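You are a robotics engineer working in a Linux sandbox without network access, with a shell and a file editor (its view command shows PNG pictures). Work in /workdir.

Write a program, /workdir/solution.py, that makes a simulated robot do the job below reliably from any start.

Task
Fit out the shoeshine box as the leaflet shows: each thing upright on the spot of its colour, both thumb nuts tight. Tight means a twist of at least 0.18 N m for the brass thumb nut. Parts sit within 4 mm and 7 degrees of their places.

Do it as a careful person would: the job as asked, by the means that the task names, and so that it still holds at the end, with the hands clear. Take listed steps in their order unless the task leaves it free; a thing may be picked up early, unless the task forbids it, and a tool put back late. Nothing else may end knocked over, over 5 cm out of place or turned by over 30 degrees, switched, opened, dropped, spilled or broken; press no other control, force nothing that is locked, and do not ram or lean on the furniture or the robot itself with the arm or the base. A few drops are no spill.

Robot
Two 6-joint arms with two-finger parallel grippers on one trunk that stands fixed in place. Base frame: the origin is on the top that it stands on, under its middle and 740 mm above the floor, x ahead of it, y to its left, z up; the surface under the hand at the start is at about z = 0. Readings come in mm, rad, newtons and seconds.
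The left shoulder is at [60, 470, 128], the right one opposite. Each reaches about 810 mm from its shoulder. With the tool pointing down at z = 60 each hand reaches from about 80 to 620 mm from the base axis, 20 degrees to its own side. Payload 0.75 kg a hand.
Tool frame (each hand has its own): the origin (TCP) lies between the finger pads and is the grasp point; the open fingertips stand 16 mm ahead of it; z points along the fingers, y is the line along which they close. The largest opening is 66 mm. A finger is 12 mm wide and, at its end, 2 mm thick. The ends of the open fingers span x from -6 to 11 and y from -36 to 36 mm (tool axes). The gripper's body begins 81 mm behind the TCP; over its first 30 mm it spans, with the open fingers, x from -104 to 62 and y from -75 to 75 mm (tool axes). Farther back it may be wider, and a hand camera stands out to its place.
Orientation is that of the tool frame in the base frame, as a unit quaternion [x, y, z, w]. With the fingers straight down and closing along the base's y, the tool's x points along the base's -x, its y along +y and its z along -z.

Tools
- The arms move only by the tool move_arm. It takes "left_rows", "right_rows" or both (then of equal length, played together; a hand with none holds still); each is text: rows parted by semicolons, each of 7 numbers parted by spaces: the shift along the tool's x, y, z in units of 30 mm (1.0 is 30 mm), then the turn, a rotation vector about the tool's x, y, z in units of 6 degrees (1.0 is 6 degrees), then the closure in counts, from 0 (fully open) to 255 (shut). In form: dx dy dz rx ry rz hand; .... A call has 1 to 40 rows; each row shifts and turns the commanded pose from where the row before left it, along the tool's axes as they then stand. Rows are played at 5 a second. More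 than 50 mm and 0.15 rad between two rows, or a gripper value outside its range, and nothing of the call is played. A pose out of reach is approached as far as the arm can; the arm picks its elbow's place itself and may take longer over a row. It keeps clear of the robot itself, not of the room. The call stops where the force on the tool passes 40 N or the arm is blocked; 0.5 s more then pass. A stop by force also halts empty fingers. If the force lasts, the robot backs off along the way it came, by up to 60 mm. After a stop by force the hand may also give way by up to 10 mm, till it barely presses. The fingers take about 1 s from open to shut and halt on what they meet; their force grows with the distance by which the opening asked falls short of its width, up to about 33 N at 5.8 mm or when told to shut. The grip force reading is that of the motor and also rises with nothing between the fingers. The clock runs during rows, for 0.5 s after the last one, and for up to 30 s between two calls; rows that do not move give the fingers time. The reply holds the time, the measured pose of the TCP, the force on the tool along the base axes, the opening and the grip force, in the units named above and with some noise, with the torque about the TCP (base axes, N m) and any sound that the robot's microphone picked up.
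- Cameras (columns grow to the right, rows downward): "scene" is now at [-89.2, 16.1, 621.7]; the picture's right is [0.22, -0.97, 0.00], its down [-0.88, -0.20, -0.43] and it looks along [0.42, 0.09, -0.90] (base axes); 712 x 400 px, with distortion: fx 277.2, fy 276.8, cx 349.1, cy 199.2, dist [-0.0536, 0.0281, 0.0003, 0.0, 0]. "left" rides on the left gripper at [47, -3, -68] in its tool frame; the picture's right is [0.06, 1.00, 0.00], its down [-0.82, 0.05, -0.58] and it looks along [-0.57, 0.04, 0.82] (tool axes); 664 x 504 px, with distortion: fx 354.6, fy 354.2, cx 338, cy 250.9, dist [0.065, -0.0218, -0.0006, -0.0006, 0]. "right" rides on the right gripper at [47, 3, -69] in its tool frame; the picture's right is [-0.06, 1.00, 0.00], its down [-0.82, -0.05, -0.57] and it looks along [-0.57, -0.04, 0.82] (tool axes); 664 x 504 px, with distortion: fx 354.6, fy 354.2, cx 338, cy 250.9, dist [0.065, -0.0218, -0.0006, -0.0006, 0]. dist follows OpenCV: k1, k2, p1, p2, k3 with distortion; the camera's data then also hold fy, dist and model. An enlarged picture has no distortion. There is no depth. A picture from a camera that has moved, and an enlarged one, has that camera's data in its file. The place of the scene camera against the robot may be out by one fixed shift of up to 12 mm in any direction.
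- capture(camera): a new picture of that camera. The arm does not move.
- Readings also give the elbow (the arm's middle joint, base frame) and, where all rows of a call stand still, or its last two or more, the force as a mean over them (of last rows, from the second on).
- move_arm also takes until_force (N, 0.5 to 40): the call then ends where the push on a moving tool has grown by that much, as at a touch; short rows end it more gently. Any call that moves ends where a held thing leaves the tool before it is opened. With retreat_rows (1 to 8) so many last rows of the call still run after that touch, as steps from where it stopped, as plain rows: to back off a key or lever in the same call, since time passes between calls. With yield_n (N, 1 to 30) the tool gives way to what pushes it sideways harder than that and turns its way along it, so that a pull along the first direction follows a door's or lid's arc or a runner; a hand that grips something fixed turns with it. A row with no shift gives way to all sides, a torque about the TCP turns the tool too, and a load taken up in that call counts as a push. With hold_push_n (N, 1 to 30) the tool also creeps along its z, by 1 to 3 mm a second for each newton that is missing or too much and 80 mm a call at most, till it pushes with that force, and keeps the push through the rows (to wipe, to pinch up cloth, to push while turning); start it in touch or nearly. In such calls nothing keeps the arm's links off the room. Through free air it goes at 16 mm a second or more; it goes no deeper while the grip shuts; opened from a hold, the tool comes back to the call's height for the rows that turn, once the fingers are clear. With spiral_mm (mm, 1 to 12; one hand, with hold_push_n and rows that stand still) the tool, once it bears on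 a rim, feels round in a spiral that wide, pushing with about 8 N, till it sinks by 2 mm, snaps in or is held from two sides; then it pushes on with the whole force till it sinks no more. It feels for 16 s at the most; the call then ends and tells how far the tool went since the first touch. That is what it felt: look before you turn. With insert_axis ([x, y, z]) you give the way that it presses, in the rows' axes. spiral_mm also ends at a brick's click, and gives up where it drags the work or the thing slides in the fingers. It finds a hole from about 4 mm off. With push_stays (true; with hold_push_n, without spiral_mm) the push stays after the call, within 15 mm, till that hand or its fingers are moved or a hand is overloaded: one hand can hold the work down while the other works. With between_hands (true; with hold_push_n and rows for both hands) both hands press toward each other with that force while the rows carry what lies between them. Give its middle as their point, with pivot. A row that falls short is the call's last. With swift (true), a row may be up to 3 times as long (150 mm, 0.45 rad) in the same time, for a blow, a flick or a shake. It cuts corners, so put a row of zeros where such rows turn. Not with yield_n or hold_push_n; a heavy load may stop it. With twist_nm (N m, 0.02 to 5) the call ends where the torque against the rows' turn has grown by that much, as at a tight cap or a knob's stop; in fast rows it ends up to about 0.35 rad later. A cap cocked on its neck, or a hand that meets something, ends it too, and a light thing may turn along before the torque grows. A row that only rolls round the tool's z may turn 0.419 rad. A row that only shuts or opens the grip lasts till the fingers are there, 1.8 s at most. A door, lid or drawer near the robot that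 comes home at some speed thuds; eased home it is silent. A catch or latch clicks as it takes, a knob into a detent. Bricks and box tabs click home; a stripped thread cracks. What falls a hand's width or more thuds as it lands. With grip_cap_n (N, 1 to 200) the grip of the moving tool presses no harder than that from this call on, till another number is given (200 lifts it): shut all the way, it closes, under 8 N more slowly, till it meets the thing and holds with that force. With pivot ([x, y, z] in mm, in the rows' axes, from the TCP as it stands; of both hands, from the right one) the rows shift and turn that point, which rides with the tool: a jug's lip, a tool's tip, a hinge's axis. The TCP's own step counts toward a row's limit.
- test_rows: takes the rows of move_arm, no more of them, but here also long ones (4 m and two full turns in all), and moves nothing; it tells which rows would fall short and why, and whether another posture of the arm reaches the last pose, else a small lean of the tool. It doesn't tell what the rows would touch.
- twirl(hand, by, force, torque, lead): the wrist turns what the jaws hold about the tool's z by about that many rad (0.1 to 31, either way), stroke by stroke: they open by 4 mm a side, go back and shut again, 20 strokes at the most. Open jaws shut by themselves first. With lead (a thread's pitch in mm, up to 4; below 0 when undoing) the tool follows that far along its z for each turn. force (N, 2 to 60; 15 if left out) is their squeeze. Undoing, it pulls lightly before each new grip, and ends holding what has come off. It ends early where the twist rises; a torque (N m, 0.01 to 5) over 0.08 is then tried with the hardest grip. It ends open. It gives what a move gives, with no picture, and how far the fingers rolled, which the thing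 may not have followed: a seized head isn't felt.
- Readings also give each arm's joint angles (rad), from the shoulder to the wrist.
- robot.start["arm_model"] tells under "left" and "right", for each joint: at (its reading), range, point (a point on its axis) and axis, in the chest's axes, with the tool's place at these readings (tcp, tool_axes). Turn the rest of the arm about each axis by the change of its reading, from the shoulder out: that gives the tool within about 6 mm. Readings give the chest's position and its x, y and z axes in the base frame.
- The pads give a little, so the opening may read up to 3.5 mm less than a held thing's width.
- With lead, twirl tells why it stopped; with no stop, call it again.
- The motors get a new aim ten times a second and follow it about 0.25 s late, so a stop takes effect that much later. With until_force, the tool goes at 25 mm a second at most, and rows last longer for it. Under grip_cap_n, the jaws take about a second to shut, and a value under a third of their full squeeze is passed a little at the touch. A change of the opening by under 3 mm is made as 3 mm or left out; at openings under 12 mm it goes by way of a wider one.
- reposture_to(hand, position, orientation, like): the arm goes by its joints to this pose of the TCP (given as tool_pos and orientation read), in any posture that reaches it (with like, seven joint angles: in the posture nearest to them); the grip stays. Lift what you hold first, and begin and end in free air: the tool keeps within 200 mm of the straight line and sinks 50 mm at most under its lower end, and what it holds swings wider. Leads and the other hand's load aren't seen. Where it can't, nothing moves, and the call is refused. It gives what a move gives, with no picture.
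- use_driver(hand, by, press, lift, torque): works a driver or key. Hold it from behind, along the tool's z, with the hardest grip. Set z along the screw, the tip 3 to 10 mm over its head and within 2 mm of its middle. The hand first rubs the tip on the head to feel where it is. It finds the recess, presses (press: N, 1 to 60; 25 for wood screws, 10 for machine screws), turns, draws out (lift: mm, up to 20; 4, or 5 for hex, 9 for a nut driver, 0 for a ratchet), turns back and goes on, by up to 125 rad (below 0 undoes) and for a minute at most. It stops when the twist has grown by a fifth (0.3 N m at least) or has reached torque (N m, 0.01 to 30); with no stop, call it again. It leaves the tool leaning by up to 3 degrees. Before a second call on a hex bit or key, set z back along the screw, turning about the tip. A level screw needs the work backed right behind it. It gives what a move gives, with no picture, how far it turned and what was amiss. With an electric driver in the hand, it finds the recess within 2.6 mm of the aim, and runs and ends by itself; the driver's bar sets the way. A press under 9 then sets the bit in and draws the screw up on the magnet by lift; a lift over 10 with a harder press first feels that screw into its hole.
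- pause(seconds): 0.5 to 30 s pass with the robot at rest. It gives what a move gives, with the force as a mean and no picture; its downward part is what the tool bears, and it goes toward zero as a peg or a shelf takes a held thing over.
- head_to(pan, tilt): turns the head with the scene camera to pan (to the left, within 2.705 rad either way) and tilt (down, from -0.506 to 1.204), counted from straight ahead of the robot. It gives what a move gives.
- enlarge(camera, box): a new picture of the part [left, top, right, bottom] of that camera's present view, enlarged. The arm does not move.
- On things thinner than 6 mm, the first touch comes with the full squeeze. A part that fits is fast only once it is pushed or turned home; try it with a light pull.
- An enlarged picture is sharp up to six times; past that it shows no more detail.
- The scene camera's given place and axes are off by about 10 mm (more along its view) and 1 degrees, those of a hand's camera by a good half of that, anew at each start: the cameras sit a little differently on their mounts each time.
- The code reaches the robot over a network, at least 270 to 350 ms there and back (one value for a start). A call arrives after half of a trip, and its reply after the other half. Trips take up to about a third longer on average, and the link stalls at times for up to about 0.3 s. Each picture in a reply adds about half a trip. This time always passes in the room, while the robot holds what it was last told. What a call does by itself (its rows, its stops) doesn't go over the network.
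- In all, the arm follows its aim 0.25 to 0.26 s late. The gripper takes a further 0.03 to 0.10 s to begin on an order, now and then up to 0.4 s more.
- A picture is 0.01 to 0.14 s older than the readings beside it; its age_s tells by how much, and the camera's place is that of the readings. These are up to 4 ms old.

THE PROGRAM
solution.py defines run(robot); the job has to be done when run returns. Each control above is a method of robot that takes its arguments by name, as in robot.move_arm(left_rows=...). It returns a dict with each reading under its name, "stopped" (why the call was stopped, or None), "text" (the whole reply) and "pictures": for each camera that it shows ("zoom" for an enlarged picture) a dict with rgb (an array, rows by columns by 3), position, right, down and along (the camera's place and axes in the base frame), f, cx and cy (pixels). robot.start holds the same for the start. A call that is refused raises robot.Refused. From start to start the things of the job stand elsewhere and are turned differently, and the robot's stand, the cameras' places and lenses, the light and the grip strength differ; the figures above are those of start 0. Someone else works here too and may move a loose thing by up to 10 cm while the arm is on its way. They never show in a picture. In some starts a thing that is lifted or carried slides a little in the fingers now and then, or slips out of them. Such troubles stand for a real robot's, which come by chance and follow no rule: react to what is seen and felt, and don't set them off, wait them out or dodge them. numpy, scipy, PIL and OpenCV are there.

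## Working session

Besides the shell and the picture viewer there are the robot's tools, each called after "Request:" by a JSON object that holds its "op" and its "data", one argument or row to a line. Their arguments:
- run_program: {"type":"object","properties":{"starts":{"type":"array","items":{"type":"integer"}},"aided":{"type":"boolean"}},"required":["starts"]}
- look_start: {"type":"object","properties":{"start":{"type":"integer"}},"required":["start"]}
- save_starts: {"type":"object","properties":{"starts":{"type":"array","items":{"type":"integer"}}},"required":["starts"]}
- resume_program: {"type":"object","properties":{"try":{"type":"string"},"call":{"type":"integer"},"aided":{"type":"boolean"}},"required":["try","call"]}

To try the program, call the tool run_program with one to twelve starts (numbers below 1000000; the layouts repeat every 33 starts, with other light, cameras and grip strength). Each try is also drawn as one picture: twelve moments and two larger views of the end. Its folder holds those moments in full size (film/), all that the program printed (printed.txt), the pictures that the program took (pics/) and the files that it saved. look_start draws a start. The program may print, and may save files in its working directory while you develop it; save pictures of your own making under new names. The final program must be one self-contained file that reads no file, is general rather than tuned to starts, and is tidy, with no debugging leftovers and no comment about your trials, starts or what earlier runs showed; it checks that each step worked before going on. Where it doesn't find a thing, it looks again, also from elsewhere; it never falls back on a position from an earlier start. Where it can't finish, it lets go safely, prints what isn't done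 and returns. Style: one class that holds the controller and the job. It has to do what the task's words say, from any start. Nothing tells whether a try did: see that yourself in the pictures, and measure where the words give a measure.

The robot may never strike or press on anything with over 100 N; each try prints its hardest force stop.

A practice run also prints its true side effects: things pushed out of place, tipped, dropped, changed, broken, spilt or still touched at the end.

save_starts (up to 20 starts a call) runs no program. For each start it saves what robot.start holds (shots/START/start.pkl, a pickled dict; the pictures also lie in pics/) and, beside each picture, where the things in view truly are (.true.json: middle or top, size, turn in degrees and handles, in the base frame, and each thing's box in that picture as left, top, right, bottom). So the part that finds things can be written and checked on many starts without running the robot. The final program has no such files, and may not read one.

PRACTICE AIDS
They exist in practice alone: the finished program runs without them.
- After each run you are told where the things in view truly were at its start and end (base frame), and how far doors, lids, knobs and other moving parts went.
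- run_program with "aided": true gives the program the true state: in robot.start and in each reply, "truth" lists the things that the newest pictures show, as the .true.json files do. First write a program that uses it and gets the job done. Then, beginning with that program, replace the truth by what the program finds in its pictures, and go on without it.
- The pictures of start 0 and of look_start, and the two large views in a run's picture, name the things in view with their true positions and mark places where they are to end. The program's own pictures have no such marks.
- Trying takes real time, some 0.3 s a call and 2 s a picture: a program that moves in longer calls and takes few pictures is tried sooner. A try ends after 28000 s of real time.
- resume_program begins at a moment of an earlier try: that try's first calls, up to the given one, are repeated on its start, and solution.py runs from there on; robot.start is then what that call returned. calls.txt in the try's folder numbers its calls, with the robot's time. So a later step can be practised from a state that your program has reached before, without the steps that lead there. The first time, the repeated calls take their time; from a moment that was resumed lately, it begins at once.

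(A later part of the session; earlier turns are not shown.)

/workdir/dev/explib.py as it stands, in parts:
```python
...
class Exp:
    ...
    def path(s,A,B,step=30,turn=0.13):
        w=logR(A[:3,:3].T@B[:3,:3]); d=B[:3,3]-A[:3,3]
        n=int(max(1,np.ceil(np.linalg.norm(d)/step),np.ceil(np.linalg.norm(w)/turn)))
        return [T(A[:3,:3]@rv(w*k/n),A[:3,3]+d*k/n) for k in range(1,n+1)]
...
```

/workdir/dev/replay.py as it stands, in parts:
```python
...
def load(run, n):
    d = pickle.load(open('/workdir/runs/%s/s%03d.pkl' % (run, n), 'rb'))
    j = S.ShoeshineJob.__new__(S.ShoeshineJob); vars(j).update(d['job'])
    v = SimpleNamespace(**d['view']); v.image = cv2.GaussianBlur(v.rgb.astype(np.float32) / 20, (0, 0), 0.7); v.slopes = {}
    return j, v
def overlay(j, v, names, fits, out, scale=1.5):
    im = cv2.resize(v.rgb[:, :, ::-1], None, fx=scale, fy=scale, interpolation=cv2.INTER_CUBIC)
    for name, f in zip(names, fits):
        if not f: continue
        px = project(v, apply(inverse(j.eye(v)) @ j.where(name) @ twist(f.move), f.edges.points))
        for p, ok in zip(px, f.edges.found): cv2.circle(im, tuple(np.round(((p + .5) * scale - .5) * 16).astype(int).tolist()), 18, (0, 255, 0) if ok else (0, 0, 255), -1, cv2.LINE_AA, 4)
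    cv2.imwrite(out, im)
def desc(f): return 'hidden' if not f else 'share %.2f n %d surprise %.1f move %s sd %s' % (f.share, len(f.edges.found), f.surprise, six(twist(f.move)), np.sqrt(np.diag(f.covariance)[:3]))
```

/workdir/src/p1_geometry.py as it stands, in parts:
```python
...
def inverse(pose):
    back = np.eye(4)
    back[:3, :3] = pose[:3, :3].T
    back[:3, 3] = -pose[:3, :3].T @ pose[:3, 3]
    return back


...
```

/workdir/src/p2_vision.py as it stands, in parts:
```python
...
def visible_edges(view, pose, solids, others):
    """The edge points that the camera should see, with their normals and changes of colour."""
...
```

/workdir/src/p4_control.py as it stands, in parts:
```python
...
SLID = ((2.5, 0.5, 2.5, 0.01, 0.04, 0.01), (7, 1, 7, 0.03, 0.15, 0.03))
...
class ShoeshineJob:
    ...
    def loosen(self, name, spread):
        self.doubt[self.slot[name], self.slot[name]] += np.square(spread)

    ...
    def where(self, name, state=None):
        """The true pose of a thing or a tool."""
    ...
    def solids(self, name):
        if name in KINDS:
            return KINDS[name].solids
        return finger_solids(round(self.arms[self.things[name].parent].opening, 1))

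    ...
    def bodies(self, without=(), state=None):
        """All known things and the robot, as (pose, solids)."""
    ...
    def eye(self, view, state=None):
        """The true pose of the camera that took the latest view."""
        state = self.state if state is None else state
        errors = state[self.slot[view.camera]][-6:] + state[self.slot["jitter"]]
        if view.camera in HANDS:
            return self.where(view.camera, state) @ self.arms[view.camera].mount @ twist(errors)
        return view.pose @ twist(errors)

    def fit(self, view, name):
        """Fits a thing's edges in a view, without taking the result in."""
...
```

```bash
cd /workdir; cat src/p4_control.py
```

```text
# ---------------------------------------------------------------------------- the job

ROW_UNITS = np.array([30, 30, 30] + [math.radians(6)] * 3)
ARM_DOUBT = np.array([0.03] * 6 + [0.008] * 4 + [3] * 3 + [0.01] * 3 + [5] * 3 + [0.012] * 3)
FIRM = (0.1, 0.1, 0.1, 0.001, 0.001, 0.001)
NUDGED = (5, 5, 0, 0, 0, 0.03)
SLID = ((2.5, 0.5, 2.5, 0.01, 0.04, 0.01), (7, 1, 7, 0.03, 0.15, 0.03))


class Trouble(Exception):
    """A step did not go as planned."""


class ShoeshineJob:
    """Controls both arms and works through the leaflet."""

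    def __init__(self, robot):
        self.robot = robot
        start = robot.start
        sizes = dict(jitter=6, scene=6, left=22, right=22)
        names = list(KINDS) + [hand + " fingers" for hand in HANDS]
        sizes.update(dict.fromkeys(names, 6))
        ends = np.cumsum(list(sizes.values()))
        self.slot = {name: np.arange(end - sizes[name], end) for name, end in zip(sizes, ends)}
        self.state, self.doubt = np.zeros(ends[-1]), np.zeros((ends[-1], ends[-1]))
        self.things, self.arms, self.done = {}, {}, []
        self.forget("scene", (12, 12, 12, 0.02, 0.02, 0.02))
        for hand in HANDS:
            tool = self.read_pose(start, hand)
            self.arms[hand] = SimpleNamespace(
                shoulder=np.add(start["arm_model"][hand]["point"][1], start["chest position"]),
                mount=inverse(tool) @ camera_pose(start["pictures"][hand]),
                aim=tool, goal=tool, bias=np.zeros(6), closure=0, joints=None, opening=None, held=None)
            self.forget(hand, ARM_DOUBT)
            self.note(hand + " fingers", hand, np.eye(4), FIRM)
        self.read(start)

    # ------------------------------------------------------------------------ what is where

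    def forget(self, name, spread):
        slot = self.slot[name]
        self.state[slot] = self.doubt[slot] = self.doubt[:, slot] = 0
        self.doubt[slot, slot] = np.square(spread)

    def loosen(self, name, spread):
        self.doubt[self.slot[name], self.slot[name]] += np.square(spread)

    def note(self, name, parent, pose, spread):
        """Notes a thing's pose in a hand, in the box or, with no parent, on the table."""
        self.things[name] = SimpleNamespace(parent=parent, pose=pose)
        self.forget(name, spread)

    def hand_over(self, name, parent, spread):
        """Notes that a thing now rides with another parent, from where it is."""
        self.note(name, parent, inverse(self.where(parent)) @ self.where(name), spread)

    def where(self, name, state=None):
        """The true pose of a thing or a tool."""
        state = self.state if state is None else state
        if name is None:
            return np.eye(4)
        if name in HANDS:
            return self.frames(name, self.arms[name].joints, state)[2]
        thing = self.things[name]
        return self.where(thing.parent, state) @ thing.pose @ twist(state[self.slot[name]])

    def solids(self, name):
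        if name in KINDS:
            return KINDS[name].solids
        return finger_solids(round(self.arms[self.things[name].parent].opening, 1))

    def frames(self, hand, joints, state=None):
        """The true frames of an arm's links when its joints read so."""
        errors = (self.state if state is None else state)[self.slot[hand]]
        base = shift(*self.arms[hand].shoulder) @ twist(errors[10:16])
        return [base @ link for link in links((0, 0, 0), joints + joint_errors(errors, joints))]

    def solve(self, hand, tool):
        """The joint readings at which the tool truly has this pose; None if out of reach."""
        errors = self.state[self.slot[hand]]
        base = shift(*self.arms[hand].shoulder) @ twist(errors[10:16])
        true = joints_for(np.zeros(3), inverse(base) @ tool)
        joints = true - joint_errors(errors, true - errors[:6])
        return joints if (joints > LOWEST).all() and (joints < HIGHEST).all() else None

    def bodies(self, without=(), state=None):
        """All known things and the robot, as (pose, solids)."""
        bodies = [(self.where(name, state), self.solids(name)) for name, thing in self.things.items()
                  if name not in without and thing.parent not in set(without) & set(HANDS)]
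        for hand, arm in self.arms.items():
            bodies.append((shift(*arm.shoulder[:2]), ARM_BASE))
            if hand not in without:
                bodies += zip(self.frames(hand, arm.joints, state), (LINK, LINK, HAND_BODY))
        return bodies + [(np.eye(4), POLE)]

    # ------------------------------------------------------------------------ looking

    def snap(self, camera, around=None):
        """A new view; with around, one that is enlarged on these points."""
        if around is None:
            reply = self.robot.capture(camera=camera)
        else:
            wide = self.overview
            pixels = project(wide, apply(inverse(self.eye(wide)), around))
            size = np.array(wide.rgb.shape[1::-1])
            half = np.clip((np.ptp(pixels, axis=0) / size).max() * 0.55, 0.09, 0.49) * size
            middle = np.clip((pixels.min(0) + pixels.max(0)) / 2, half, size - half - 1)
            box = np.r_[middle - half, middle + half].round().astype(int).tolist()
            reply = self.robot.enlarge(camera=camera, box=box)
        view = make_view(camera, next(iter(reply["pictures"].values())))
        self.forget("jitter", (0.1, 0.1, 0.1, 0.0004, 0.0004, 0.0004))
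        if camera in HANDS:
            arm = self.arms[camera]
            arm.joints = joints_for(arm.shoulder, view.pose @ inverse(arm.mount))
            self.loosen(camera, 0.004 * ARM_DOUBT)
        return view

    def eye(self, view, state=None):
        """The true pose of the camera that took the latest view."""
        state = self.state if state is None else state
        errors = state[self.slot[view.camera]][-6:] + state[self.slot["jitter"]]
        if view.camera in HANDS:
            return self.where(view.camera, state) @ self.arms[view.camera].mount @ twist(errors)
        return view.pose @ twist(errors)

    def fit(self, view, name):
        """Fits a thing's edges in a view, without taking the result in."""
        def seen(state):
            return inverse(self.eye(view, state)) @ self.where(name, state)

        def others(move):
            state = self.state + gain @ move
            back = inverse(self.eye(view, state))
            return [(back @ pose, solids) for pose, solids in self.bodies([name], state)]

        pose = seen(self.state)
        chain = {"jitter", view.camera, name, self.things[name].parent} - {None}
        slope = np.zeros((6, len(self.state)))
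        for index in np.concatenate([self.slot[link] for link in chain]):
            state = self.state.copy()
            state[index] += 1e-5
            slope[:, index] = untwist(inverse(pose) @ seen(state)) / 1e-5
        prior = slope @ self.doubt @ slope.T
        gain = self.doubt @ slope.T @ np.linalg.inv(prior)
        fit = track(view, pose, self.solids(name), prior, others)
        if fit:
            fit.change, fit.gained = gain @ fit.move, gain @ (prior - fit.covariance) @ gain.T
            fit.merit = fit.share - 0.1 * max(0, fit.surprise - 3.5)
        return fit

    def measure(self, view, name, *spreads):
        """Takes in what a view tells of a thing: True if seen, False if missed, None if hidden.

        spreads tell how far it may have shifted unnoticed; that is believed if it fits better.
        """
        before, best = self.doubt, None
        for spread in (0, *spreads):
            self.doubt = before.copy()
            self.loosen(name, spread)
            fit = self.fit(view, name)
            if fit is None and best is None:
                break
            if fit and (best is None or fit.merit > best.merit + 0.07):
                best, best.doubt = fit, self.doubt
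            if best.merit > 0.9:
                break
        self.doubt = before
        if best is None or best.merit < 0.6:
            return best and False
        self.state += best.change
        self.doubt = (best.doubt - (best.gained + best.gained.T) / 2
                      + np.diag((0.02 * best.change) ** 2))
        return True

    # ------------------------------------------------------------------------ moving

    @staticmethod
    def read_pose(reply, hand):
        pose = shift(*reply[hand + "_tool_pos"])
        pose[:3, :3] = Rotation.from_quat(reply[hand + "_orientation"]).as_matrix()
        return pose

    def read(self, reply):
        self.reply = reply
        for hand, arm in self.arms.items():
            arm.joints = joints_for(arm.shoulder, self.read_pose(reply, hand))
            arm.opening = reply[hand + "_opening"]

    def resync(self, hand):
        """After a stop or a built-in skill the robot aims at where the tool is."""
        arm = self.arms[hand]
        arm.aim = arm.goal = self.read_pose(self.reply, hand)
        arm.bias = np.zeros(6)

    def send(self, hand, aims, **options):
        """Plays these aims as rows; False if the robot stopped on the way."""
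        arm, rows = self.arms[hand], []
        for aim in aims:
            way = untwist(inverse(arm.aim) @ aim)
            count = int(max(np.linalg.norm(way[:3]) / 45, np.linalg.norm(way[3:]) / 0.14)) + 1
            for left in range(count, 0, -1):
                row = (untwist(inverse(arm.aim) @ aim) / left / ROW_UNITS).round(4)
                arm.aim = arm.aim @ twist(row * ROW_UNITS)
                rows.append(" ".join(f"{value:.4f}" for value in row) + f" {arm.closure}")
        for first in range(0, len(rows), 40):
            self.read(self.robot.move_arm(**{hand + "_rows": ";".join(rows[first:first + 40])},
                                          **options))
            if self.reply["stopped"]:
                self.resync(hand)
                return False
        return True

    def play(self, hand, path, **options):
        """Moves through these joint readings, aiming beside them by the arm's present bias."""
        arm = self.arms[hand]
        goals = [links(arm.shoulder, joints)[2] for joints in path + path[-1:]]
        arm.goal = goals[-1]
        return self.send(hand, [shift(*goal[:3, 3]) @ twist(arm.bias) @ shift(*-goal[:3, 3]) @ goal
                                for goal in goals], **options)

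    def correct(self, hand, gain=1.0, height=True):
        """Adds to the bias what sag and friction have kept the tool short of its last goal."""
        arm = self.arms[hand]
        now = links(arm.shoulder, arm.joints)[2]
        miss = np.r_[arm.goal[:3, 3] - now[:3, 3], 0.8 * untwist(arm.goal @ inverse(now))[3:]]
        miss[2] *= 0.8 * height
        limit = np.array([7, 7, 14, 0.035, 0.035, 0.035])
        arm.bias = np.clip(arm.bias + gain * miss, -limit, limit)

    def line(self, hand, start, end, pace):
        """The joint readings along a straight line between two tool poses."""
        way = untwist(inverse(start) @ end)
        count = int(max(np.linalg.norm(way[:3]), 250 * np.linalg.norm(way[3:])) / pace) + 1
        path = [self.solve(hand, slerp(start, end, (k + 1) / count)) for k in range(count)]
        if any(joints is None for joints in path):
            raise Trouble(f"the {hand} arm cannot reach")
        return path

    def glide(self, hand, tool, pace=10.0, **options):
        return self.play(hand, self.line(hand, self.where(hand), tool, pace), **options)

    def error(self, hand, tool):
        """How far the fingertips, or the thing they hold, are beside and above their place."""
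        held = self.arms[hand].held
        now = self.where(hand)
        points = (apply(inverse(now) @ self.where(held), KINDS[held].skin) if held
                  else apply(FINGERTIP, [(0, -25, 0), (0, 25, 0)]))
        miss = apply(now, points) - apply(tool, points)
        return np.hypot(miss[:, 0], miss[:, 1]).max(), miss[:, 2].mean()

    def align(self, hand, tool, beside):
        """Comes down onto a pose, better aimed each time, until the tool rests there.

        Friction repeats itself only if every joint arrives from the same side each time.
        """
        down = self.line(hand, shift(z=12) @ tool, tool, 4)
        top = self.solve(hand, shift(z=12) @ tool)
        if top is None:
            raise Trouble(f"the {hand} arm cannot reach")
        aside = top + np.where(top < down[-1] - 1e-3, -1, 1) * (0.009, 0, 0, 0.012, 0, 0.012)
        for attempt in range(8):
            self.correct(hand, 1 if attempt < 2 else 0.7)
            way = self.line(hand, self.where(hand), shift(z=12) @ tool, 10)[:-1]
            if not self.play(hand, way + [aside, aside, top, top] + down):
                return False
            miss = self.error(hand, tool)
            if miss[0] < beside * (1 + attempt / 8) and abs(miss[1]) < 3:
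                return True
        return False

    def lower(self, hand, tool, steer=0.5, slack=0.8, push=20):
        """Goes straight down to a pose in short moves; False if something holds the tool up."""
        height = asked = self.error(hand, tool)[1]
        stalled = 0
        while height > slack:
            force = self.reply[hand + "_contact_force"][2]
            if force > push or stalled > (8 if force > 9 else 16):
                return False
            self.correct(hand, steer, height=False)
            step = max(1.5, min(0.6 * height, 5 if stalled else 12)) + (height - asked > 1.5)
            start, asked = shift(z=asked) @ tool, asked - step
            if not self.play(hand, self.line(hand, start, shift(z=asked) @ tool, 4)):
                return False
            sunk, height = height - self.error(hand, tool)[1], self.error(hand, tool)[1]
            stalled = stalled + step - sunk if sunk < 0.3 * step else 0
        return True

    def set_opening(self, hand, opening, wait=True):
        arm = self.arms[hand]
        arm.closure = int(np.interp(opening, *CLOSURES))
        if wait:
            self.send(hand, [arm.aim] * 2)
```

```bash
cd /workdir; cat src/p5_plan.py
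```

```text
    # ------------------------------------------------------------------------ planning

    def ground(self, hand, *without):
        return height_maps(self.bodies((hand, *without)))

    def room(self, hand, joints, ground, opening, load=None, floor=1):
        """The margin that hand, forearm and load keep from everything at these joints."""
        _, fore, tool = self.frames(hand, joints)
        points = [apply(tool, hand_skin(round(opening))),
                  apply(fore, [(35, y, z) for y in (-30, 0, 30) for z in range(150, 320, 15)])]
        if load is not None:
            points.append(apply(tool, load))
        return clearance(ground, np.vstack(points), floor)

    def raised(self, hand, joints, height):
        """A path that lifts the tool straight up and, at the end of its reach, from the shoulder."""
        tool, path = self.frames(hand, joints)[2], [joints]
        count = math.ceil(height / 20)
        for k in range(1, count + 1):
            step = self.solve(hand, shift(z=height * k / count) @ tool)
            if step is None or np.abs(step - path[-1]).max() > 0.2:
                step = path[-1] - (0, height / count / 520, 0, 0, 0, 0)
            path.append(step)
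        return path

    @staticmethod
    def sweep(start, end):
        count = int(np.linalg.norm((end - start) * LEVERS) / 32) + 1
        return [start + (end - start) * (k + 1) / count for k in range(count)]

    def route(self, hand, goal, opening, margin):
        """A clear path of joint readings: up, across, if need be drawn in, and down to the goal."""
        arm = self.arms[hand]
        ground, load = self.ground(hand), None
        if arm.held:
            load = apply(inverse(self.where(hand)) @ self.where(arm.held), KINDS[arm.held].skin)

        def clear(path, least):
            return all(self.room(hand, joints, ground, opening, load, 2 * least - 8) >= least
                       for joints in path)

        def climbs(joints):
            least = min(self.room(hand, joints, ground, opening, load), 4)
            paths = [self.raised(hand, joints, height) for height in (0, 30, 60, 100, 140, 190, 250)]
            return [path for path in paths if clear(path[-1:], margin) and clear(path[1:], least)]

        pairs = sorted(product(climbs(arm.joints), climbs(goal)),
                       key=lambda pair: len(pair[0]) + len(pair[1]))
        for drawn, (up, down) in product((0, 0.3, 0.6), pairs):
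            inward = np.array([0, -drawn, drawn, 0, 0, 0])
            corners = [up[-1]] + [up[-1] + inward, down[-1] + inward] * (drawn > 0) + [down[-1]]
            across = [joints for start, end in zip(corners, corners[1:])
                      for joints in self.sweep(start, np.clip(end, LOWEST, HIGHEST))]
            if clear(across[len(across) // 2:][:1], margin) and clear(across, margin):
                return up[1:] + up[-1:] + across + down[::-1]
        return None

    def travel(self, hand, tool, margins=(40, 26, 14, 8)):
        """Takes the hand to a pose, over all that stands in the way."""
        arm, goal = self.arms[hand], self.solve(hand, tool)
        opening = max(arm.opening, np.interp(-arm.closure, np.negative(CLOSURES[1]), CLOSURES[0]))
        paths = (self.route(hand, goal, opening, margin) for margin in margins if goal is not None)
        path = next(filter(None, paths), None)
        if path is None:
            raise Trouble(f"the {hand} hand has no clear way")
        arm.bias = np.zeros(6)
        if not self.play(hand, path):
            raise Trouble(f"the {hand} hand was stopped: {self.reply['stopped']}")

    def facing(self, hand, place, yaw=0.0, lean=0.0):
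        """The tool's turn, fingers down, leaning toward a heading counted from the shoulder's."""
        x, y = np.subtract(place[:2], self.arms[hand].shoulder[:2])
        return turn(z=math.atan2(y, x) + yaw) @ turn(y=np.pi - lean)

    def viewpoint(self, hand, place, facing, distance, ground, margin=14):
        """The nearest clear tool pose, so turned, that has this place in the hand's picture."""
        sight = self.arms[hand].mount @ turn(x=0.15)
        for back in range(distance, distance + 160, 20):
            tool = shift(*place) @ facing @ shift(*-apply(sight, (0, 0, back)))
            joints = self.solve(hand, tool)
            if joints is not None and self.room(hand, joints, ground, 66) >= margin:
                return tool
        return None

    def park(self, hand):
        side = np.sign(self.arms[hand].shoulder[1])
        place = self.arms[hand].shoulder + (250, -20 * side, 160)
        tool = shift(*place) @ self.facing(hand, place)
        if np.linalg.norm(self.where(hand)[:3, 3] - place) > 40:
            self.travel(hand, tool)

    def calibrate(self, hand):
        """Learns an arm's errors from views of the box, taken in different postures."""
        place, ground, seen = apply(self.where("box"), (0, 0, 30)), self.ground(hand), 0
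        for yaw, lean in ((0, 0.3), (0.9, 0.1), (0.3, -0.15), (-0.9, 0.1), (-0.4, 0.5), (0.4, 0.5)):
            tool = self.viewpoint(hand, place, self.facing(hand, place, yaw, lean), 330, ground, 26)
            if tool is not None:
                self.travel(hand, tool, (40, 26))
                view = self.snap(hand)
                self.measure(view, hand + " fingers")
                seen += bool(self.measure(view, "box"))
        return seen >= 3

    def strain(self, hand, tool, ground, opening, rise):
        """How awkward a tool pose is that has to be reached from rise above it."""
        low = self.solve(hand, tool)
        high = None if low is None else self.solve(hand, shift(z=rise) @ tool)
        room = 0 if high is None else self.room(hand, low, ground, opening)
        if not room:
            return np.inf
        return (9 / room ** 2 + 10 * max(0, 0.9 - min(low[2], high[2])) ** 2
                + 1.5 * (np.pi - tilt_of(tool)) ** 2 + 0.03 * low[5] ** 2 + 0.3 * low[3] ** 2)

    def easiest(self, hand, name, poses, grasp, ground, taking):
        """The least strain, and its pose, with which a grasp serves a thing at one of the poses."""
        sort = KINDS[name]
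        opening, rise = sort.width + (12 if taking else 7), sort.gates[0] + 20
        if taking or poses[0][2, 3] < 1:
            rise = max(sort.top - sort.tip + 24, 36)
        choices = [pose @ spin for pose in poses for spin in sort.turns]
        strains = [self.strain(hand, pose @ grasp, ground, opening, rise) for pose in choices]
        return min(strains), choices[int(np.argmin(strains))]

    def seats(self, name):
        """The free places in the box for this thing."""
        taken = [self.things[other].pose[:3, 3] for other in self.done]
        return [self.where("box") @ seat for seat in KINDS[name].seats
                if all(np.linalg.norm(seat[:3, 3] - place) > 15 or KINDS[other] is not KINDS[name]
                       for other, place in zip(self.done, taken))]

    def free_spots(self, name):
        """Places on the table, with room around them, between the two arms."""
        maps, sort = height_maps(self.bodies((name, *HANDS))), KINDS[name]
        spots = []
        for x, y, yaw in product(range(110, 460, 20), range(-240, 260, 20),
                                 (0,) if sort.round else (0, 0.8, 1.6, 2.4)):
            pose = shift(x, y) @ turn(z=yaw)
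            room = clearance(maps, apply(pose, sort.skin), -1)
            if room >= 14:
                spots.append((math.hypot(x - 60, 470 + abs(y)) - 6 * room, pose))
        chosen = []
        for _, pose in sorted(spots, key=lambda spot: spot[0]):
            if all(np.linalg.norm(pose[:2, 3] - other[:2, 3]) > 50 for other in chosen):
                chosen.append(pose)
        return chosen[:5]

    def plan(self, name):
        """Chooses hand, grasp and goal for a thing: its seat, or a stop on the way there."""
        sort = KINDS[name]
        grounds = {hand: self.ground(hand, name) for hand in HANDS}
        ways = list(product(HANDS, sort.grasps))

        def survey(poses, taking):
            return [self.easiest(hand, name, poses, grasp, grounds[hand], taking)
                    for hand, grasp in ways]

        def cheapest(takes, puts):
            costs = [take[0] + put[0] + (grasp[0, 3] / 90) ** 2 * (not sort.round)
                     + 30 * (np.pi - tilt_of(grasp)) * (sort is NUT and puts is last)
                     for take, put, (_, grasp) in zip(takes, puts, ways)]
            return min(costs), int(np.argmin(costs))

        takes = survey([self.where(name)], True)
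        seats = self.seats(name)
        if len(seats) > 1:
            seats = [max(seats, key=lambda seat: np.linalg.norm(
                seat[:2, 3] - self.where(name)[:2, 3]))]
        puts = last = survey(seats, False)
        (cost, way), goal = cheapest(takes, puts), seats[0]
        if cost > 3.5:
            stops = (self.seats(name) if sort is SHORT_DIVIDER
                     else [] if name == "long divider" else self.free_spots(name))
            for stop in stops:
                first, first_way = cheapest(takes, survey([stop], False))
                total = first + cheapest(survey([stop], True), puts)[0] + 1.5
                if total < cost:
                    cost, way, goal = total, first_way, stop
        if cost == np.inf:
            raise Trouble(f"no hand can bring the {name} to its place")
        hand, grasp = ways[way]
        return SimpleNamespace(hand=hand, goal=goal, cost=cost, direct=goal is seats[0],
                               grasp=inverse(self.where(name)) @ takes[way][1] @ grasp)
```

```bash
cd /workdir; cat src/p6_job.py src/dbg.py src/t3.py
```

```text
    # ------------------------------------------------------------------------ handling

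    def outline(self, *names):
        return np.vstack([apply(self.where(name), body.corners)
                          for name in names for body in self.solids(name)])

    def inspect(self, hand, name, facing):
        """Looks at a thing from close by; True if it is where it was thought to be."""
        place = apply(self.where(name), (0, 0, KINDS[name].top / 2))
        ground = self.ground(hand)
        facings = [facing] + [self.facing(hand, place, 0, lean) for lean in (0.1, 0.35, 0.6)]
        tools = (self.viewpoint(hand, place, turned, 190, ground) for turned in facings)
        tool = next((tool for tool in tools if tool is not None), None)
        if tool is None:
            return None
        self.set_opening(hand, 66, wait=False)
        self.travel(hand, tool)
        return self.measure(self.snap(hand), name)

    def fetch(self, name, plan):
        """Grips a thing and lifts it."""
        hand, sort = plan.hand, KINDS[name]
        arm = self.arms[hand]
        self.loosen(self.things[name].parent or name, (2, 2, 0, 0, 0, 0.01 * (not sort.round)))
        facing = self.where(name) @ plan.grasp
        facing[:3, 3] = 0
        if self.inspect(hand, name, facing) is False:
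            raise Trouble(f"the {name} is not where it was")
        rise = sort.top - sort.tip + 8
        self.set_opening(hand, sort.width + 12, wait=False)
        self.travel(hand, shift(z=rise + 14) @ self.where(name) @ plan.grasp, (14, 8, 4))
        if self.measure(self.snap(hand), name) is False:
            raise Trouble(f"the {name} is not under the hand")
        tool = self.where(name) @ plan.grasp
        self.align(hand, shift(z=rise) @ tool, 1.2)
        if not self.lower(hand, tool):
            raise Trouble(f"the fingers met something at the {name}")
        self.set_opening(hand, 0)
        if abs(arm.opening - sort.width + 1) > 5:
            raise Trouble(f"the fingers missed the {name}")
        self.hand_over(name, hand, (1, 0.7, 1, 0.025, 0.04, 0.02))
        arm.held = name
        self.glide(hand, shift(z=32) @ self.where(hand))
        self.check_hold(hand)

    def check_hold(self, hand):
        """Makes sure that the hand still has its thing, and sees how it holds it."""
        arm = self.arms[hand]
        name = arm.held
        if arm.opening < KINDS[name].width - 4.5:
            raise Trouble(f"the {name} has slipped out")
        view = self.snap(hand)
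        self.loosen(name, (0.3, 0.2, 0.3, 0.003, 0.006, 0.003))
        if self.measure(view, name, *SLID) is False:
            self.loosen(name, SLID[1])
            if not self.measure(self.snap("scene", self.outline(name)), name, SLID[1]):
                raise Trouble(f"the {name} has turned in the fingers")
            view = self.snap(hand)
            self.measure(view, name)
        return view

    def sight(self, hand):
        """Measures the held thing and the box, from the hand and from the head."""
        name = self.arms[hand].held
        self.loosen("box", (0.4, 0.4, 0, 0, 0, 0.002))
        self.measure(self.check_hold(hand), "box", NUDGED)
        view = self.snap("scene", self.outline("box", name))
        self.measure(view, "box", NUDGED)
        self.measure(view, name, SLID[0])

    def put(self, name, hand, goal):
        """Sets the held thing down at a pose, in the box or on the table."""
        sort = KINDS[name]
        parent = "box" if goal[2, 3] > 1 else None
        gate = sort.gates[0] if parent else 12
        grasp = inverse(self.where(name)) @ self.where(hand)
        cost, goal = self.easiest(hand, name, [goal], grasp, self.ground(hand), False)
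        if cost == np.inf:
            raise Trouble(f"the {name} cannot be set down as it is held")
        seat = inverse(self.where(parent)) @ goal

        def target(height, yaw=0.0):
            return (shift(z=height) @ self.where(parent) @ seat @ turn(z=yaw)
                    @ inverse(self.where(name)) @ self.where(hand))

        def height():
            under = sort.skin[sort.skin[:, 2] < 0.1]
            return apply(inverse(self.where(parent) @ seat) @ self.where(name), under)[:, 2].max()

        swing = 0.45 * (name == "long divider")
        hovers = (target(gate + extra, swing) for extra in (35, 28, 20))
        self.travel(hand, next(tool for tool in hovers if self.solve(hand, tool) is not None))
        self.sight(hand)
        if swing:
            self.align(hand, target(gate + 18, 0.25), 0.8)
            self.glide(hand, target(gate + 14), 5)
            self.sight(hand)
        if parent is None or sort.round and sort is not NUT:
            self.align(hand, target(gate + 6), 1.5)
            self.lower(hand, target(8), slack=2)
            self.check_hold(hand)
            self.lower(hand, target(0), slack=0.3)
            return
        for _ in range(5):
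            self.align(hand, target(gate + 5), 0.45)
            free = self.reply[hand + "_contact_force"][2]
            for gate in sort.gates:
                self.lower(hand, target(gate - 6), 0, 1.5, free + 6)
                if sort is NUT:
                    return
                self.check_hold(hand)
                LOG('  gate', gate, 'height %.1f' % height())
                if height() > gate - 2.5:
                    break
            else:
                if not self.lower(hand, target(0), 0, 0.3) and height() > 2.5:
                    raise Trouble(f"the {name} does not go home")
                return
            gate = sort.gates[0]
            self.glide(hand, shift(z=gate + 14 - height()) @ self.where(hand), 5)
            self.sight(hand)
        raise Trouble(f"the {name} does not go in")

    def release(self, hand, parent):
        arm = self.arms[hand]
        name, arm.held = arm.held, None
        sort = KINDS[name]
        self.hand_over(name, parent, (1.5, 1.5, 1.5, 0.02, 0.02, 0.01))
        if parent is None:
            self.note(name, None, level(self.where(name), 0), (2, 2, 0.1, 0.002, 0.002, 0.02))
        self.set_opening(hand, sort.width + 8)
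        self.play(hand, self.raised(hand, arm.joints, sort.top - sort.tip + 20)[1:])

    def carry(self, name):
        for _ in range(3):
            plan = self.plan(name)
            self.park(HANDS[plan.hand == "left"])
            self.fetch(name, plan)
            self.put(name, plan.hand, plan.goal)
            if KINDS[name] is NUT and plan.direct:
                self.tighten(plan.hand)
            self.release(plan.hand, "box" if plan.goal[2, 3] > 1 else None)
            self.inspect(plan.hand, name, self.facing(plan.hand, plan.goal[:3, 3]))
            if plan.direct:
                self.done.append(name)
                return

    def tighten(self, hand):
        for _ in range(5):
            self.read(self.robot.twirl(hand=hand, by=12, force=15, torque=0.25, lead=1.25))
            self.resync(hand)




import pickle, time, os
np.set_printoptions(precision=2, suppress=True, linewidth=200)
TRUE = {'shoeshine box': ['box'], 'long divider': ['long divider'], 'short divider': ['short divider 1', 'short divider 2'],
        'blue cleaner bottle': ['blue bottle'], 'white whitener bottle': ['white bottle'], 'yellow dauber brush': ['brush'],
        'black cream jar': ['black jar'], 'red cream jar': ['red jar'], 'green cream jar': ['green jar'], 'bridge bar': ['bar'],
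        'green footrest': ['footrest'], 'brass thumb nut': ['nut 1', 'nut 2'], 'leaflet': ['leaflet'], 'wooden divider holder': ['holder']}
def true_poses(truth):
    out = {}; left = {k: list(v) for k, v in TRUE.items()}
    for t in truth:
        if left.get(t['name']):
            n = left[t['name']].pop(0); M = shift(t['centre'][0], t['centre'][1], t['foot_top_z'][0]) @ turn(z=math.radians(t['yaw']))
            out[n] = M @ shift(y=-96.5) @ turn(z=-np.pi / 2) if n == 'leaflet' else M
    return out
def six(M):
    d = untwist(M); return '[%.1f %.1f %.1f | %.1f %.1f %.1f]' % (*d[:3], *np.degrees(d[3:]))
class Rec:
    def __init__(s, robot): s._r = robot; s.n = 0; s.start = robot.start; s.Refused = getattr(robot, 'Refused', Exception); s.pics = []; s.truth = None; s.t = 0
    def __getattr__(s, k):
        f = getattr(s._r, k)
        def call(**a):
            r = f(**a); s.n += 1; s.t = r.get('time', s.t)
            if r.get('truth'): s.truth = r['truth']
            if r.get('stopped') or k == 'twirl' or 'sound' in r.get('text', '').lower() or r.get('sounds'):
                LOG(s.n, k, 'STOP' if r.get('stopped') else '', r.get('stopped'), ' / '.join(l for l in r['text'].split('\n') if not l.startswith(('left_', 'right_', 'chest', 'head', 'time', 'left j', 'right j')))[:400])
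            return r
        return call
_log = []
def LOG(*a):
    with open('log.txt', 'a') as f: print(*a, file=f)
class Debug(ShoeshineJob):
    def __init__(s, robot):
        s.shown = None; s.count = 0; super().__init__(Rec(robot))
    def flush(s):
        if s.shown is not None: cv2.imwrite('v%03d_%s.jpg' % (s.shown[2], s.shown[0].camera), s.shown[1]); s.shown = None
    def snap(s, camera, around=None):
        s.flush(); v = super().snap(camera, around); v.number = s.robot.n
        if s.keep: pickle.dump(dict(view={**vars(v), 'image': None, 'slopes': {}}, job={k: x for k, x in vars(s).items() if k not in ('robot', 'shown', 'overview', 'reply')}, truth=s.robot.truth), open('s%03d.pkl' % v.number, 'wb'))
        s.shown = (v, cv2.resize(v.rgb[:, :, ::-1], None, fx=1.5, fy=1.5, interpolation=cv2.INTER_CUBIC), v.number); return v
    keep = True; fits = []
    def fit(s, view, name):
        t = time.time(); f = super().fit(view, name)
        if f:
            s.fits.append('%.2f n%d s%.1f %s' % (f.share, len(f.edges.found), f.surprise, six(twist(f.move)) if f.surprise > 1.5 or s.fits else ''))
            if s.shown is not None and s.shown[0] is view and len(s.fits) == 1:
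                px = project(view, apply(inverse(s.eye(view)) @ s.where(name) @ twist(f.move), f.edges.points))
                for p, ok in zip(px, f.edges.found): cv2.circle(s.shown[1], tuple(np.round(((p + .5) * 1.5 - .5) * 16).astype(int).tolist()), 18, (0, 255, 0) if ok else (0, 0, 255), -1, cv2.LINE_AA, 4)
        return f
    def align(s, hand, tool, *a, **k):
        s.trace = []; ok = super().align(hand, tool, *a, **k); LOG('  %d align %s %s' % (s.robot.n, ok, ' '.join('%.1f/%.1f(%.0f)' % e for e in s.trace))); return ok
    trace = []
    def error(s, hand, tool):
        e = super().error(hand, tool); t = (*e, s.reply[hand + '_contact_force'][2])
        if not s.trace or s.trace[-1] != t: s.trace.append(t)
        return e
    def from_truth(s, names=None):
        for n, M in true_poses(s.robot.truth).items():
            if n not in s.things: s.note(n, None, M, (3, 3, .1, .002, .002, .001 if KINDS[n].round else .03))
        for n in KINDS:
            if 'divider' in n and n in s.things and 'holder' in s.things and s.things[n].parent is None:
                y = 35 * round((inverse(s.where('holder')) @ s.where(n))[1, 3] / 35); s.note(n, 'holder', shift(0, y, 12), (1, .5, .1, .01, .002, .006))
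    def off(s, name):
        if name not in KINDS or name == 'leaflet' or not s.robot.truth: return ''
        c = apply(s.where(name), (0, 0, KINDS[name].top / 2)); key = [k for k, v in TRUE.items() if name in v][0]
        ts = [t for t in s.robot.truth if t['name'] == key]
        if not ts: return ''
        t = min(ts, key=lambda t: np.linalg.norm(c - t['centre'])); d = c - t['centre']
        return 'OFF %.1f %.1f %.1f' % tuple(d) + ('' if KINDS[name].round else ' yaw %.1f' % ((np.degrees(yaw_of(s.where(name))) - t.get('yaw', 0) + 90) % 180 - 90))
    def measure(s, view, name, *a):
        s.fits = []; ok = super().measure(view, name, *a)
        LOG('   %d %s sees %s: %s  %s  %s' % (s.robot.n, view.camera, name, ok, ' // '.join(s.fits), s.off(name))); return ok
    def plan(s, name):
        p = super().plan(name); LOG('== %d PLAN %s %s cost %.1f direct %s grasp %s' % (s.robot.n, name, p.hand, p.cost, p.direct, six(p.grasp))); return p
    def lower(s, hand, tool, *a, **k):
        s.trace = []; ok = super().lower(hand, tool, *a, **k); LOG('  %d lower %s %s f %s' % (s.robot.n, ok, ' '.join('%.1f/%.1f(%.0f)' % e for e in s.trace), s.reply[hand + '_contact_force'])); return ok
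    def set_opening(s, hand, opening, wait=True):
        super().set_opening(hand, opening, wait)
        if wait: LOG('  %d opening %.1f -> %.1f force %.1f' % (s.robot.n, opening, s.arms[hand].opening, s.reply[hand + '_grip_force']))
    def check_hold(s, hand):
        v = super().check_hold(hand); n = s.arms[hand].held; LOG('  in hand', six(inverse(s.where(n)) @ s.where(hand) @ FINGERTIP @ turn(y=np.pi)), 'opening', s.arms[hand].opening); return v
    def begin(j):
        j.robot.truth = j.robot.start['truth']; j.from_truth()
        for h in HANDS: j.park(h)
        j.read(j.robot.head_to(pan=0.0, tilt=1.0)); j.overview = j.snap('scene'); j.from_truth()
        j.measure(j.overview, 'box')
        j.measure(j.snap('scene', j.outline('box')), 'box')
        for y0, y1 in ((-620, -150), (-230, 230), (150, 620)):
            v = j.snap('scene', np.array(list(product((20, 600), (y0, y1), (0, 60)))))
            for n in KINDS:
                if n in j.things and y0 < j.where(n)[1, 3] < y1: j.measure(v, n)
        for h in HANDS[::-1]:
            LOG(h, 'calibrated', j.calibrate(h), j.state[j.slot[h]] / ARM_DOUBT); j.park(h)
def run(robot):
    j = Debug(robot); j.begin()
    try:
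        for n in STEPS:
            j.carry(n); LOG('DONE', n, six(inverse(j.where('box')) @ j.where(n)))
    except Trouble as t: LOG('TROUBLE', j.robot.n, t); print(t)
    j.flush()
```

```bash
cd /workdir; cat dev/replay.py; cat tmp/lg.sh; cat tmp/grid.py; ls runs/019_start0 | tr '\n' ' ' | cut -c1-1500; grep -n "" runs/019_start0/log.txt | sed -n '/PLAN short divider 1/,$p' | cut -c1-220 | head -50
```

```text
import sys, pickle, importlib.util
spec = importlib.util.spec_from_file_location('sol', '/workdir/solution.py'); S = importlib.util.module_from_spec(spec); sys.modules['sol'] = S; spec.loader.exec_module(S)
globals().update({k: v for k, v in vars(S).items() if not k.startswith('__')})
def load(run, n):
    d = pickle.load(open('/workdir/runs/%s/s%03d.pkl' % (run, n), 'rb'))
    j = S.ShoeshineJob.__new__(S.ShoeshineJob); vars(j).update(d['job'])
    v = SimpleNamespace(**d['view']); v.image = cv2.GaussianBlur(v.rgb.astype(np.float32) / 20, (0, 0), 0.7); v.slopes = {}
    return j, v
def overlay(j, v, names, fits, out, scale=1.5):
    im = cv2.resize(v.rgb[:, :, ::-1], None, fx=scale, fy=scale, interpolation=cv2.INTER_CUBIC)
    for name, f in zip(names, fits):
        if not f: continue
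        px = project(v, apply(inverse(j.eye(v)) @ j.where(name) @ twist(f.move), f.edges.points))
        for p, ok in zip(px, f.edges.found): cv2.circle(im, tuple(np.round(((p + .5) * scale - .5) * 16).astype(int).tolist()), 18, (0, 255, 0) if ok else (0, 0, 255), -1, cv2.LINE_AA, 4)
    cv2.imwrite(out, im)
def desc(f): return 'hidden' if not f else 'share %.2f n %d surprise %.1f move %s sd %s' % (f.share, len(f.edges.found), f.surprise, six(twist(f.move)), np.sqrt(np.diag(f.covariance)[:3]))
#!/bin/bash
# brief log: lg.sh run [from-pattern]
sed -n "/${2:-PLAN}/,\$p" /workdir/runs/$1/log.txt | grep -v "sees box: True" | grep -vP "sees .*: True  (0\.[89]\d|1\.00) n\d+ s[012]\.\d[^/]*(//.*)?OFF -?[01]\.\d -?[01]\.\d -?[01]\.\d" | sed 's/ f \[.*//; s/  */ /g' | cut -c1-200
import sys, cv2, numpy as np
# usage: grid.py out cols scale files...
out=sys.argv[1]; cols=int(sys.argv[2]); sc=float(sys.argv[3]); fs=sys.argv[4:]
ims=[cv2.imread(f) for f in fs]
H=max(i.shape[0] for i in ims); W=max(i.shape[1] for i in ims)
o=[]
for f,i in zip(fs,ims):
    c=np.zeros((H,W,3),np.uint8); c[:i.shape[0],:i.shape[1]]=i
    c=cv2.resize(c,None,fx=sc,fy=sc,interpolation=cv2.INTER_AREA if sc<1 else cv2.INTER_CUBIC)
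    cv2.putText(c,f.split('/')[-1][:-4],(4,14),0,0.5,(0,255,255),1)
    o.append(c)
while len(o)%cols: o.append(o[0]*0)
cv2.imwrite(out,np.vstack([np.hstack(o[k:k+cols]) for k in range(0,len(o),cols)]))
calls.txt film film.png log.txt pics printed.txt s004.pkl s005.pkl s006.pkl s007.pkl s008.pkl s010.pkl s012.pkl s014.pkl s017.pkl s019.pkl s021.pkl s023.pkl s025.pkl s027.pkl s030.pkl s032.pkl s042.pkl s045.pkl s046.pkl s050.pkl s051.pkl s057.pkl s066.pkl s068.pkl s070.pkl s080.pkl s083.pkl s084.pkl s096.pkl s101.pkl s106.pkl s110.pkl solution.py v004_scene.jpg v005_scene.jpg v006_scene.jpg v007_scene.jpg v008_scene.jpg v010_right.jpg v012_right.jpg v014_right.jpg v017_left.jpg v019_left.jpg v021_left.jpg v023_left.jpg v025_left.jpg v027_left.jpg v030_left.jpg v032_left.jpg v042_left.jpg v045_left.jpg v046_scene.jpg v050_left.jpg v051_scene.jpg v057_left.jpg v066_left.jpg v068_left.jpg v070_left.jpg v080_left.jpg v083_left.jpg v084_scene.jpg v096_left.jpg v101_left.jpg v106_left.jpg v110_left.jpg 
68:== 66 PLAN short divider 1 left cost 0.5 direct True grasp [36.6 -0.0 38.8 | 0.0 180.0 0.0]
69:   68 left sees short divider 1: True  1.00 n64 s2.9 [-0.8 -4.8 0.7 | -0.0 0.0 -0.3]  OFF -2.0 -1.3 0.1 yaw 0.6
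70:   70 left sees short divider 1: True  1.00 n47 s1.4   OFF -2.0 -1.3 0.1 yaw 0.6
71:  73 align True 1.3/0.7(2) 1.4/0.1(2) 0.4/-0.1(2)
72:  77 lower True 0.4/28.9(2) 0.3/16.6(2) 1.1/6.6(3) 0.3/2.8(2) 0.5/0.7(4) f [0.7, -0.5, 3.7]
73:  78 opening 0.0 -> 3.9 force 33.3
74:   80 left sees short divider 1: True  0.96 n48 s0.6   OFF -1.9 0.0 -0.3 yaw 0.2
75:  in hand [33.6 0.1 23.0 | 0.1 0.8 -0.1] opening 3.9
76:   83 left sees short divider 1: True  1.00 n63 s1.3   OFF -1.4 -1.0 -0.5 yaw 0.0
77:  in hand [33.3 0.1 23.5 | 0.1 1.1 -0.3] opening 3.9
78:   83 left sees box: True  0.94 n462 s2.1 [-0.2 -1.0 0.0 | 0.0 0.0 -0.0]  OFF -1.6 -0.5 -0.7 yaw -0.2
79:   84 scene sees box: True  0.96 n1005 s1.0   OFF -1.4 -0.4 -0.7 yaw -0.2
80:   84 scene sees short divider 1: True  0.83 n94 s1.7 [0.2 0.1 0.3 | -0.1 0.8 -0.0] // 0.89 n94 s0.5 [0.7 0.2 -0.1 | 0.0 0.7 -0.1]  OFF -0.4 -0.9 -0.2 yaw 0.1
81:  92 align False 2.7/1.8(1) 1.0/1.6(1) 0.6/0.8(0) 0.8/0.0(-1) 1.1/3.1(2) 0.7/3.1(0) 1.0/2.1(2) 1.2/1.2(2)
82:  95 lower True 1.2/12.2(2) 0.9/6.4(2) 0.7/3.7(1) 0.5/1.5(2) f [-0.9, 1.4, 1.6]
83:   96 left sees short divider 1: True  1.00 n61 s0.7   OFF -0.5 -0.3 -0.3 yaw 0.8
84:  in hand [32.4 0.2 23.8 | 0.1 0.4 -0.3] opening 3.9
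85:  gate 44 height 39.1
86:  100 lower True 0.8/10.9(2) 0.5/9.6(2) 0.8/3.2(4) 1.0/2.7(4) 1.2/0.6(6) f [-0.1, -0.9, 5.8]
87:   101 left sees short divider 1: True  0.98 n66 s2.4 [-0.3 0.3 -0.5 | 0.4 0.3 -0.2]  OFF 0.0 -0.6 -2.8 yaw 0.7
88:  in hand [32.6 0.1 24.3 | -0.2 0.2 -0.2] opening 3.9
89:  gate 34 height 28.4
90:  105 lower True 0.7/6.4(6) 1.0/3.8(2) 1.0/3.6(4) 1.2/1.9(4) 1.3/0.8(5) f [0.8, 0.1, 4.8]
91:   106 left sees short divider 1: True  0.99 n62 s2.7 [-0.5 0.1 -0.5 | -0.1 0.6 -0.2]  OFF -0.2 -0.4 -5.0 yaw -0.2
92:  in hand [32.8 0.1 25.1 | -0.2 -0.4 -0.0] opening 3.9
93:  gate 28 height 22.7
94:  109 lower True 0.8/6.2(5) 1.1/6.0(2) 1.4/5.0(5) 2.1/0.9(4) f [1.5, -0.2, 4.5]
95:   110 left sees short divider 1: True  0.98 n83 s3.2 [-0.5 0.1 -0.5 | -0.2 0.8 -0.2]  OFF -0.6 -0.3 -8.2 yaw -0.2
96:  in hand [33.0 0.0 25.9 | -0.0 -1.1 0.2] opening 3.9
97:  gate 22 height 17.0
98:  114 lower False 1.6/16.0(4) 2.1/13.8(4) 2.8/11.1(12) 3.2/10.2(20) 3.8/8.5(25) f [-4.1, 8.9, 25.1]
99:TROUBLE 114 the short divider 1 does not go home
```

```bash
cd /workdir; cat > tmp/r1.py <<'E'
import sys; sys.path.insert(0,'/workdir/dev')
from replay import *
j,v=load('019_start0',110)
name='short divider 1'
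pose=inverse(j.eye(v))@j.where(name)
print('eye in divider', inverse(pose)[:3,3])
back=inverse(j.eye(v))
others=[(back@p,s) for p,s in j.bodies([name])]
e=visible_edges(v,pose,j.solids(name),others)
print(len(e.points)); print(e.points.round(1)[::3])
j.loosen(name,SLID[1]); f=j.fit(v,name); print(desc(f))
overlay(j,v,[name],[f],'/workdir/tmp/a.png')
E
python tmp/r1.py
```

```text
eye in divider [ -7.58  -2.97 103.29]
65
[[20.3 -2.5 44. ]
 [25.6 -2.5 44. ]
 [30.9 -2.5 44. ]
 [50.2 -2.5 44. ]
 [55.5 -2.5 44. ]
 [60.8 -2.5 44. ]
 [66.1 -2.5 44. ]
 [-2.6  2.5 44. ]
 [ 2.6  2.5 44. ]
 [ 7.9  2.5 44. ]
 [13.2  2.5 44. ]
 [18.5  2.5 44. ]
 [23.8  2.5 44. ]
 [29.1  2.5 44. ]
 [34.4  2.5 44. ]
 [41.4  2.5 44. ]
 [46.7  2.5 44. ]
 [52.   2.5 44. ]
 [57.3  2.5 44. ]
 [62.6  2.5 44. ]
 [67.  -2.5 41.2]
 [67.   1.2 44. ]]
share 1.00 n 68 surprise 0.9 move [-2.4 0.0 3.7 | 0.0 5.5 0.0] sd [0.82 0.78 1.22]
```

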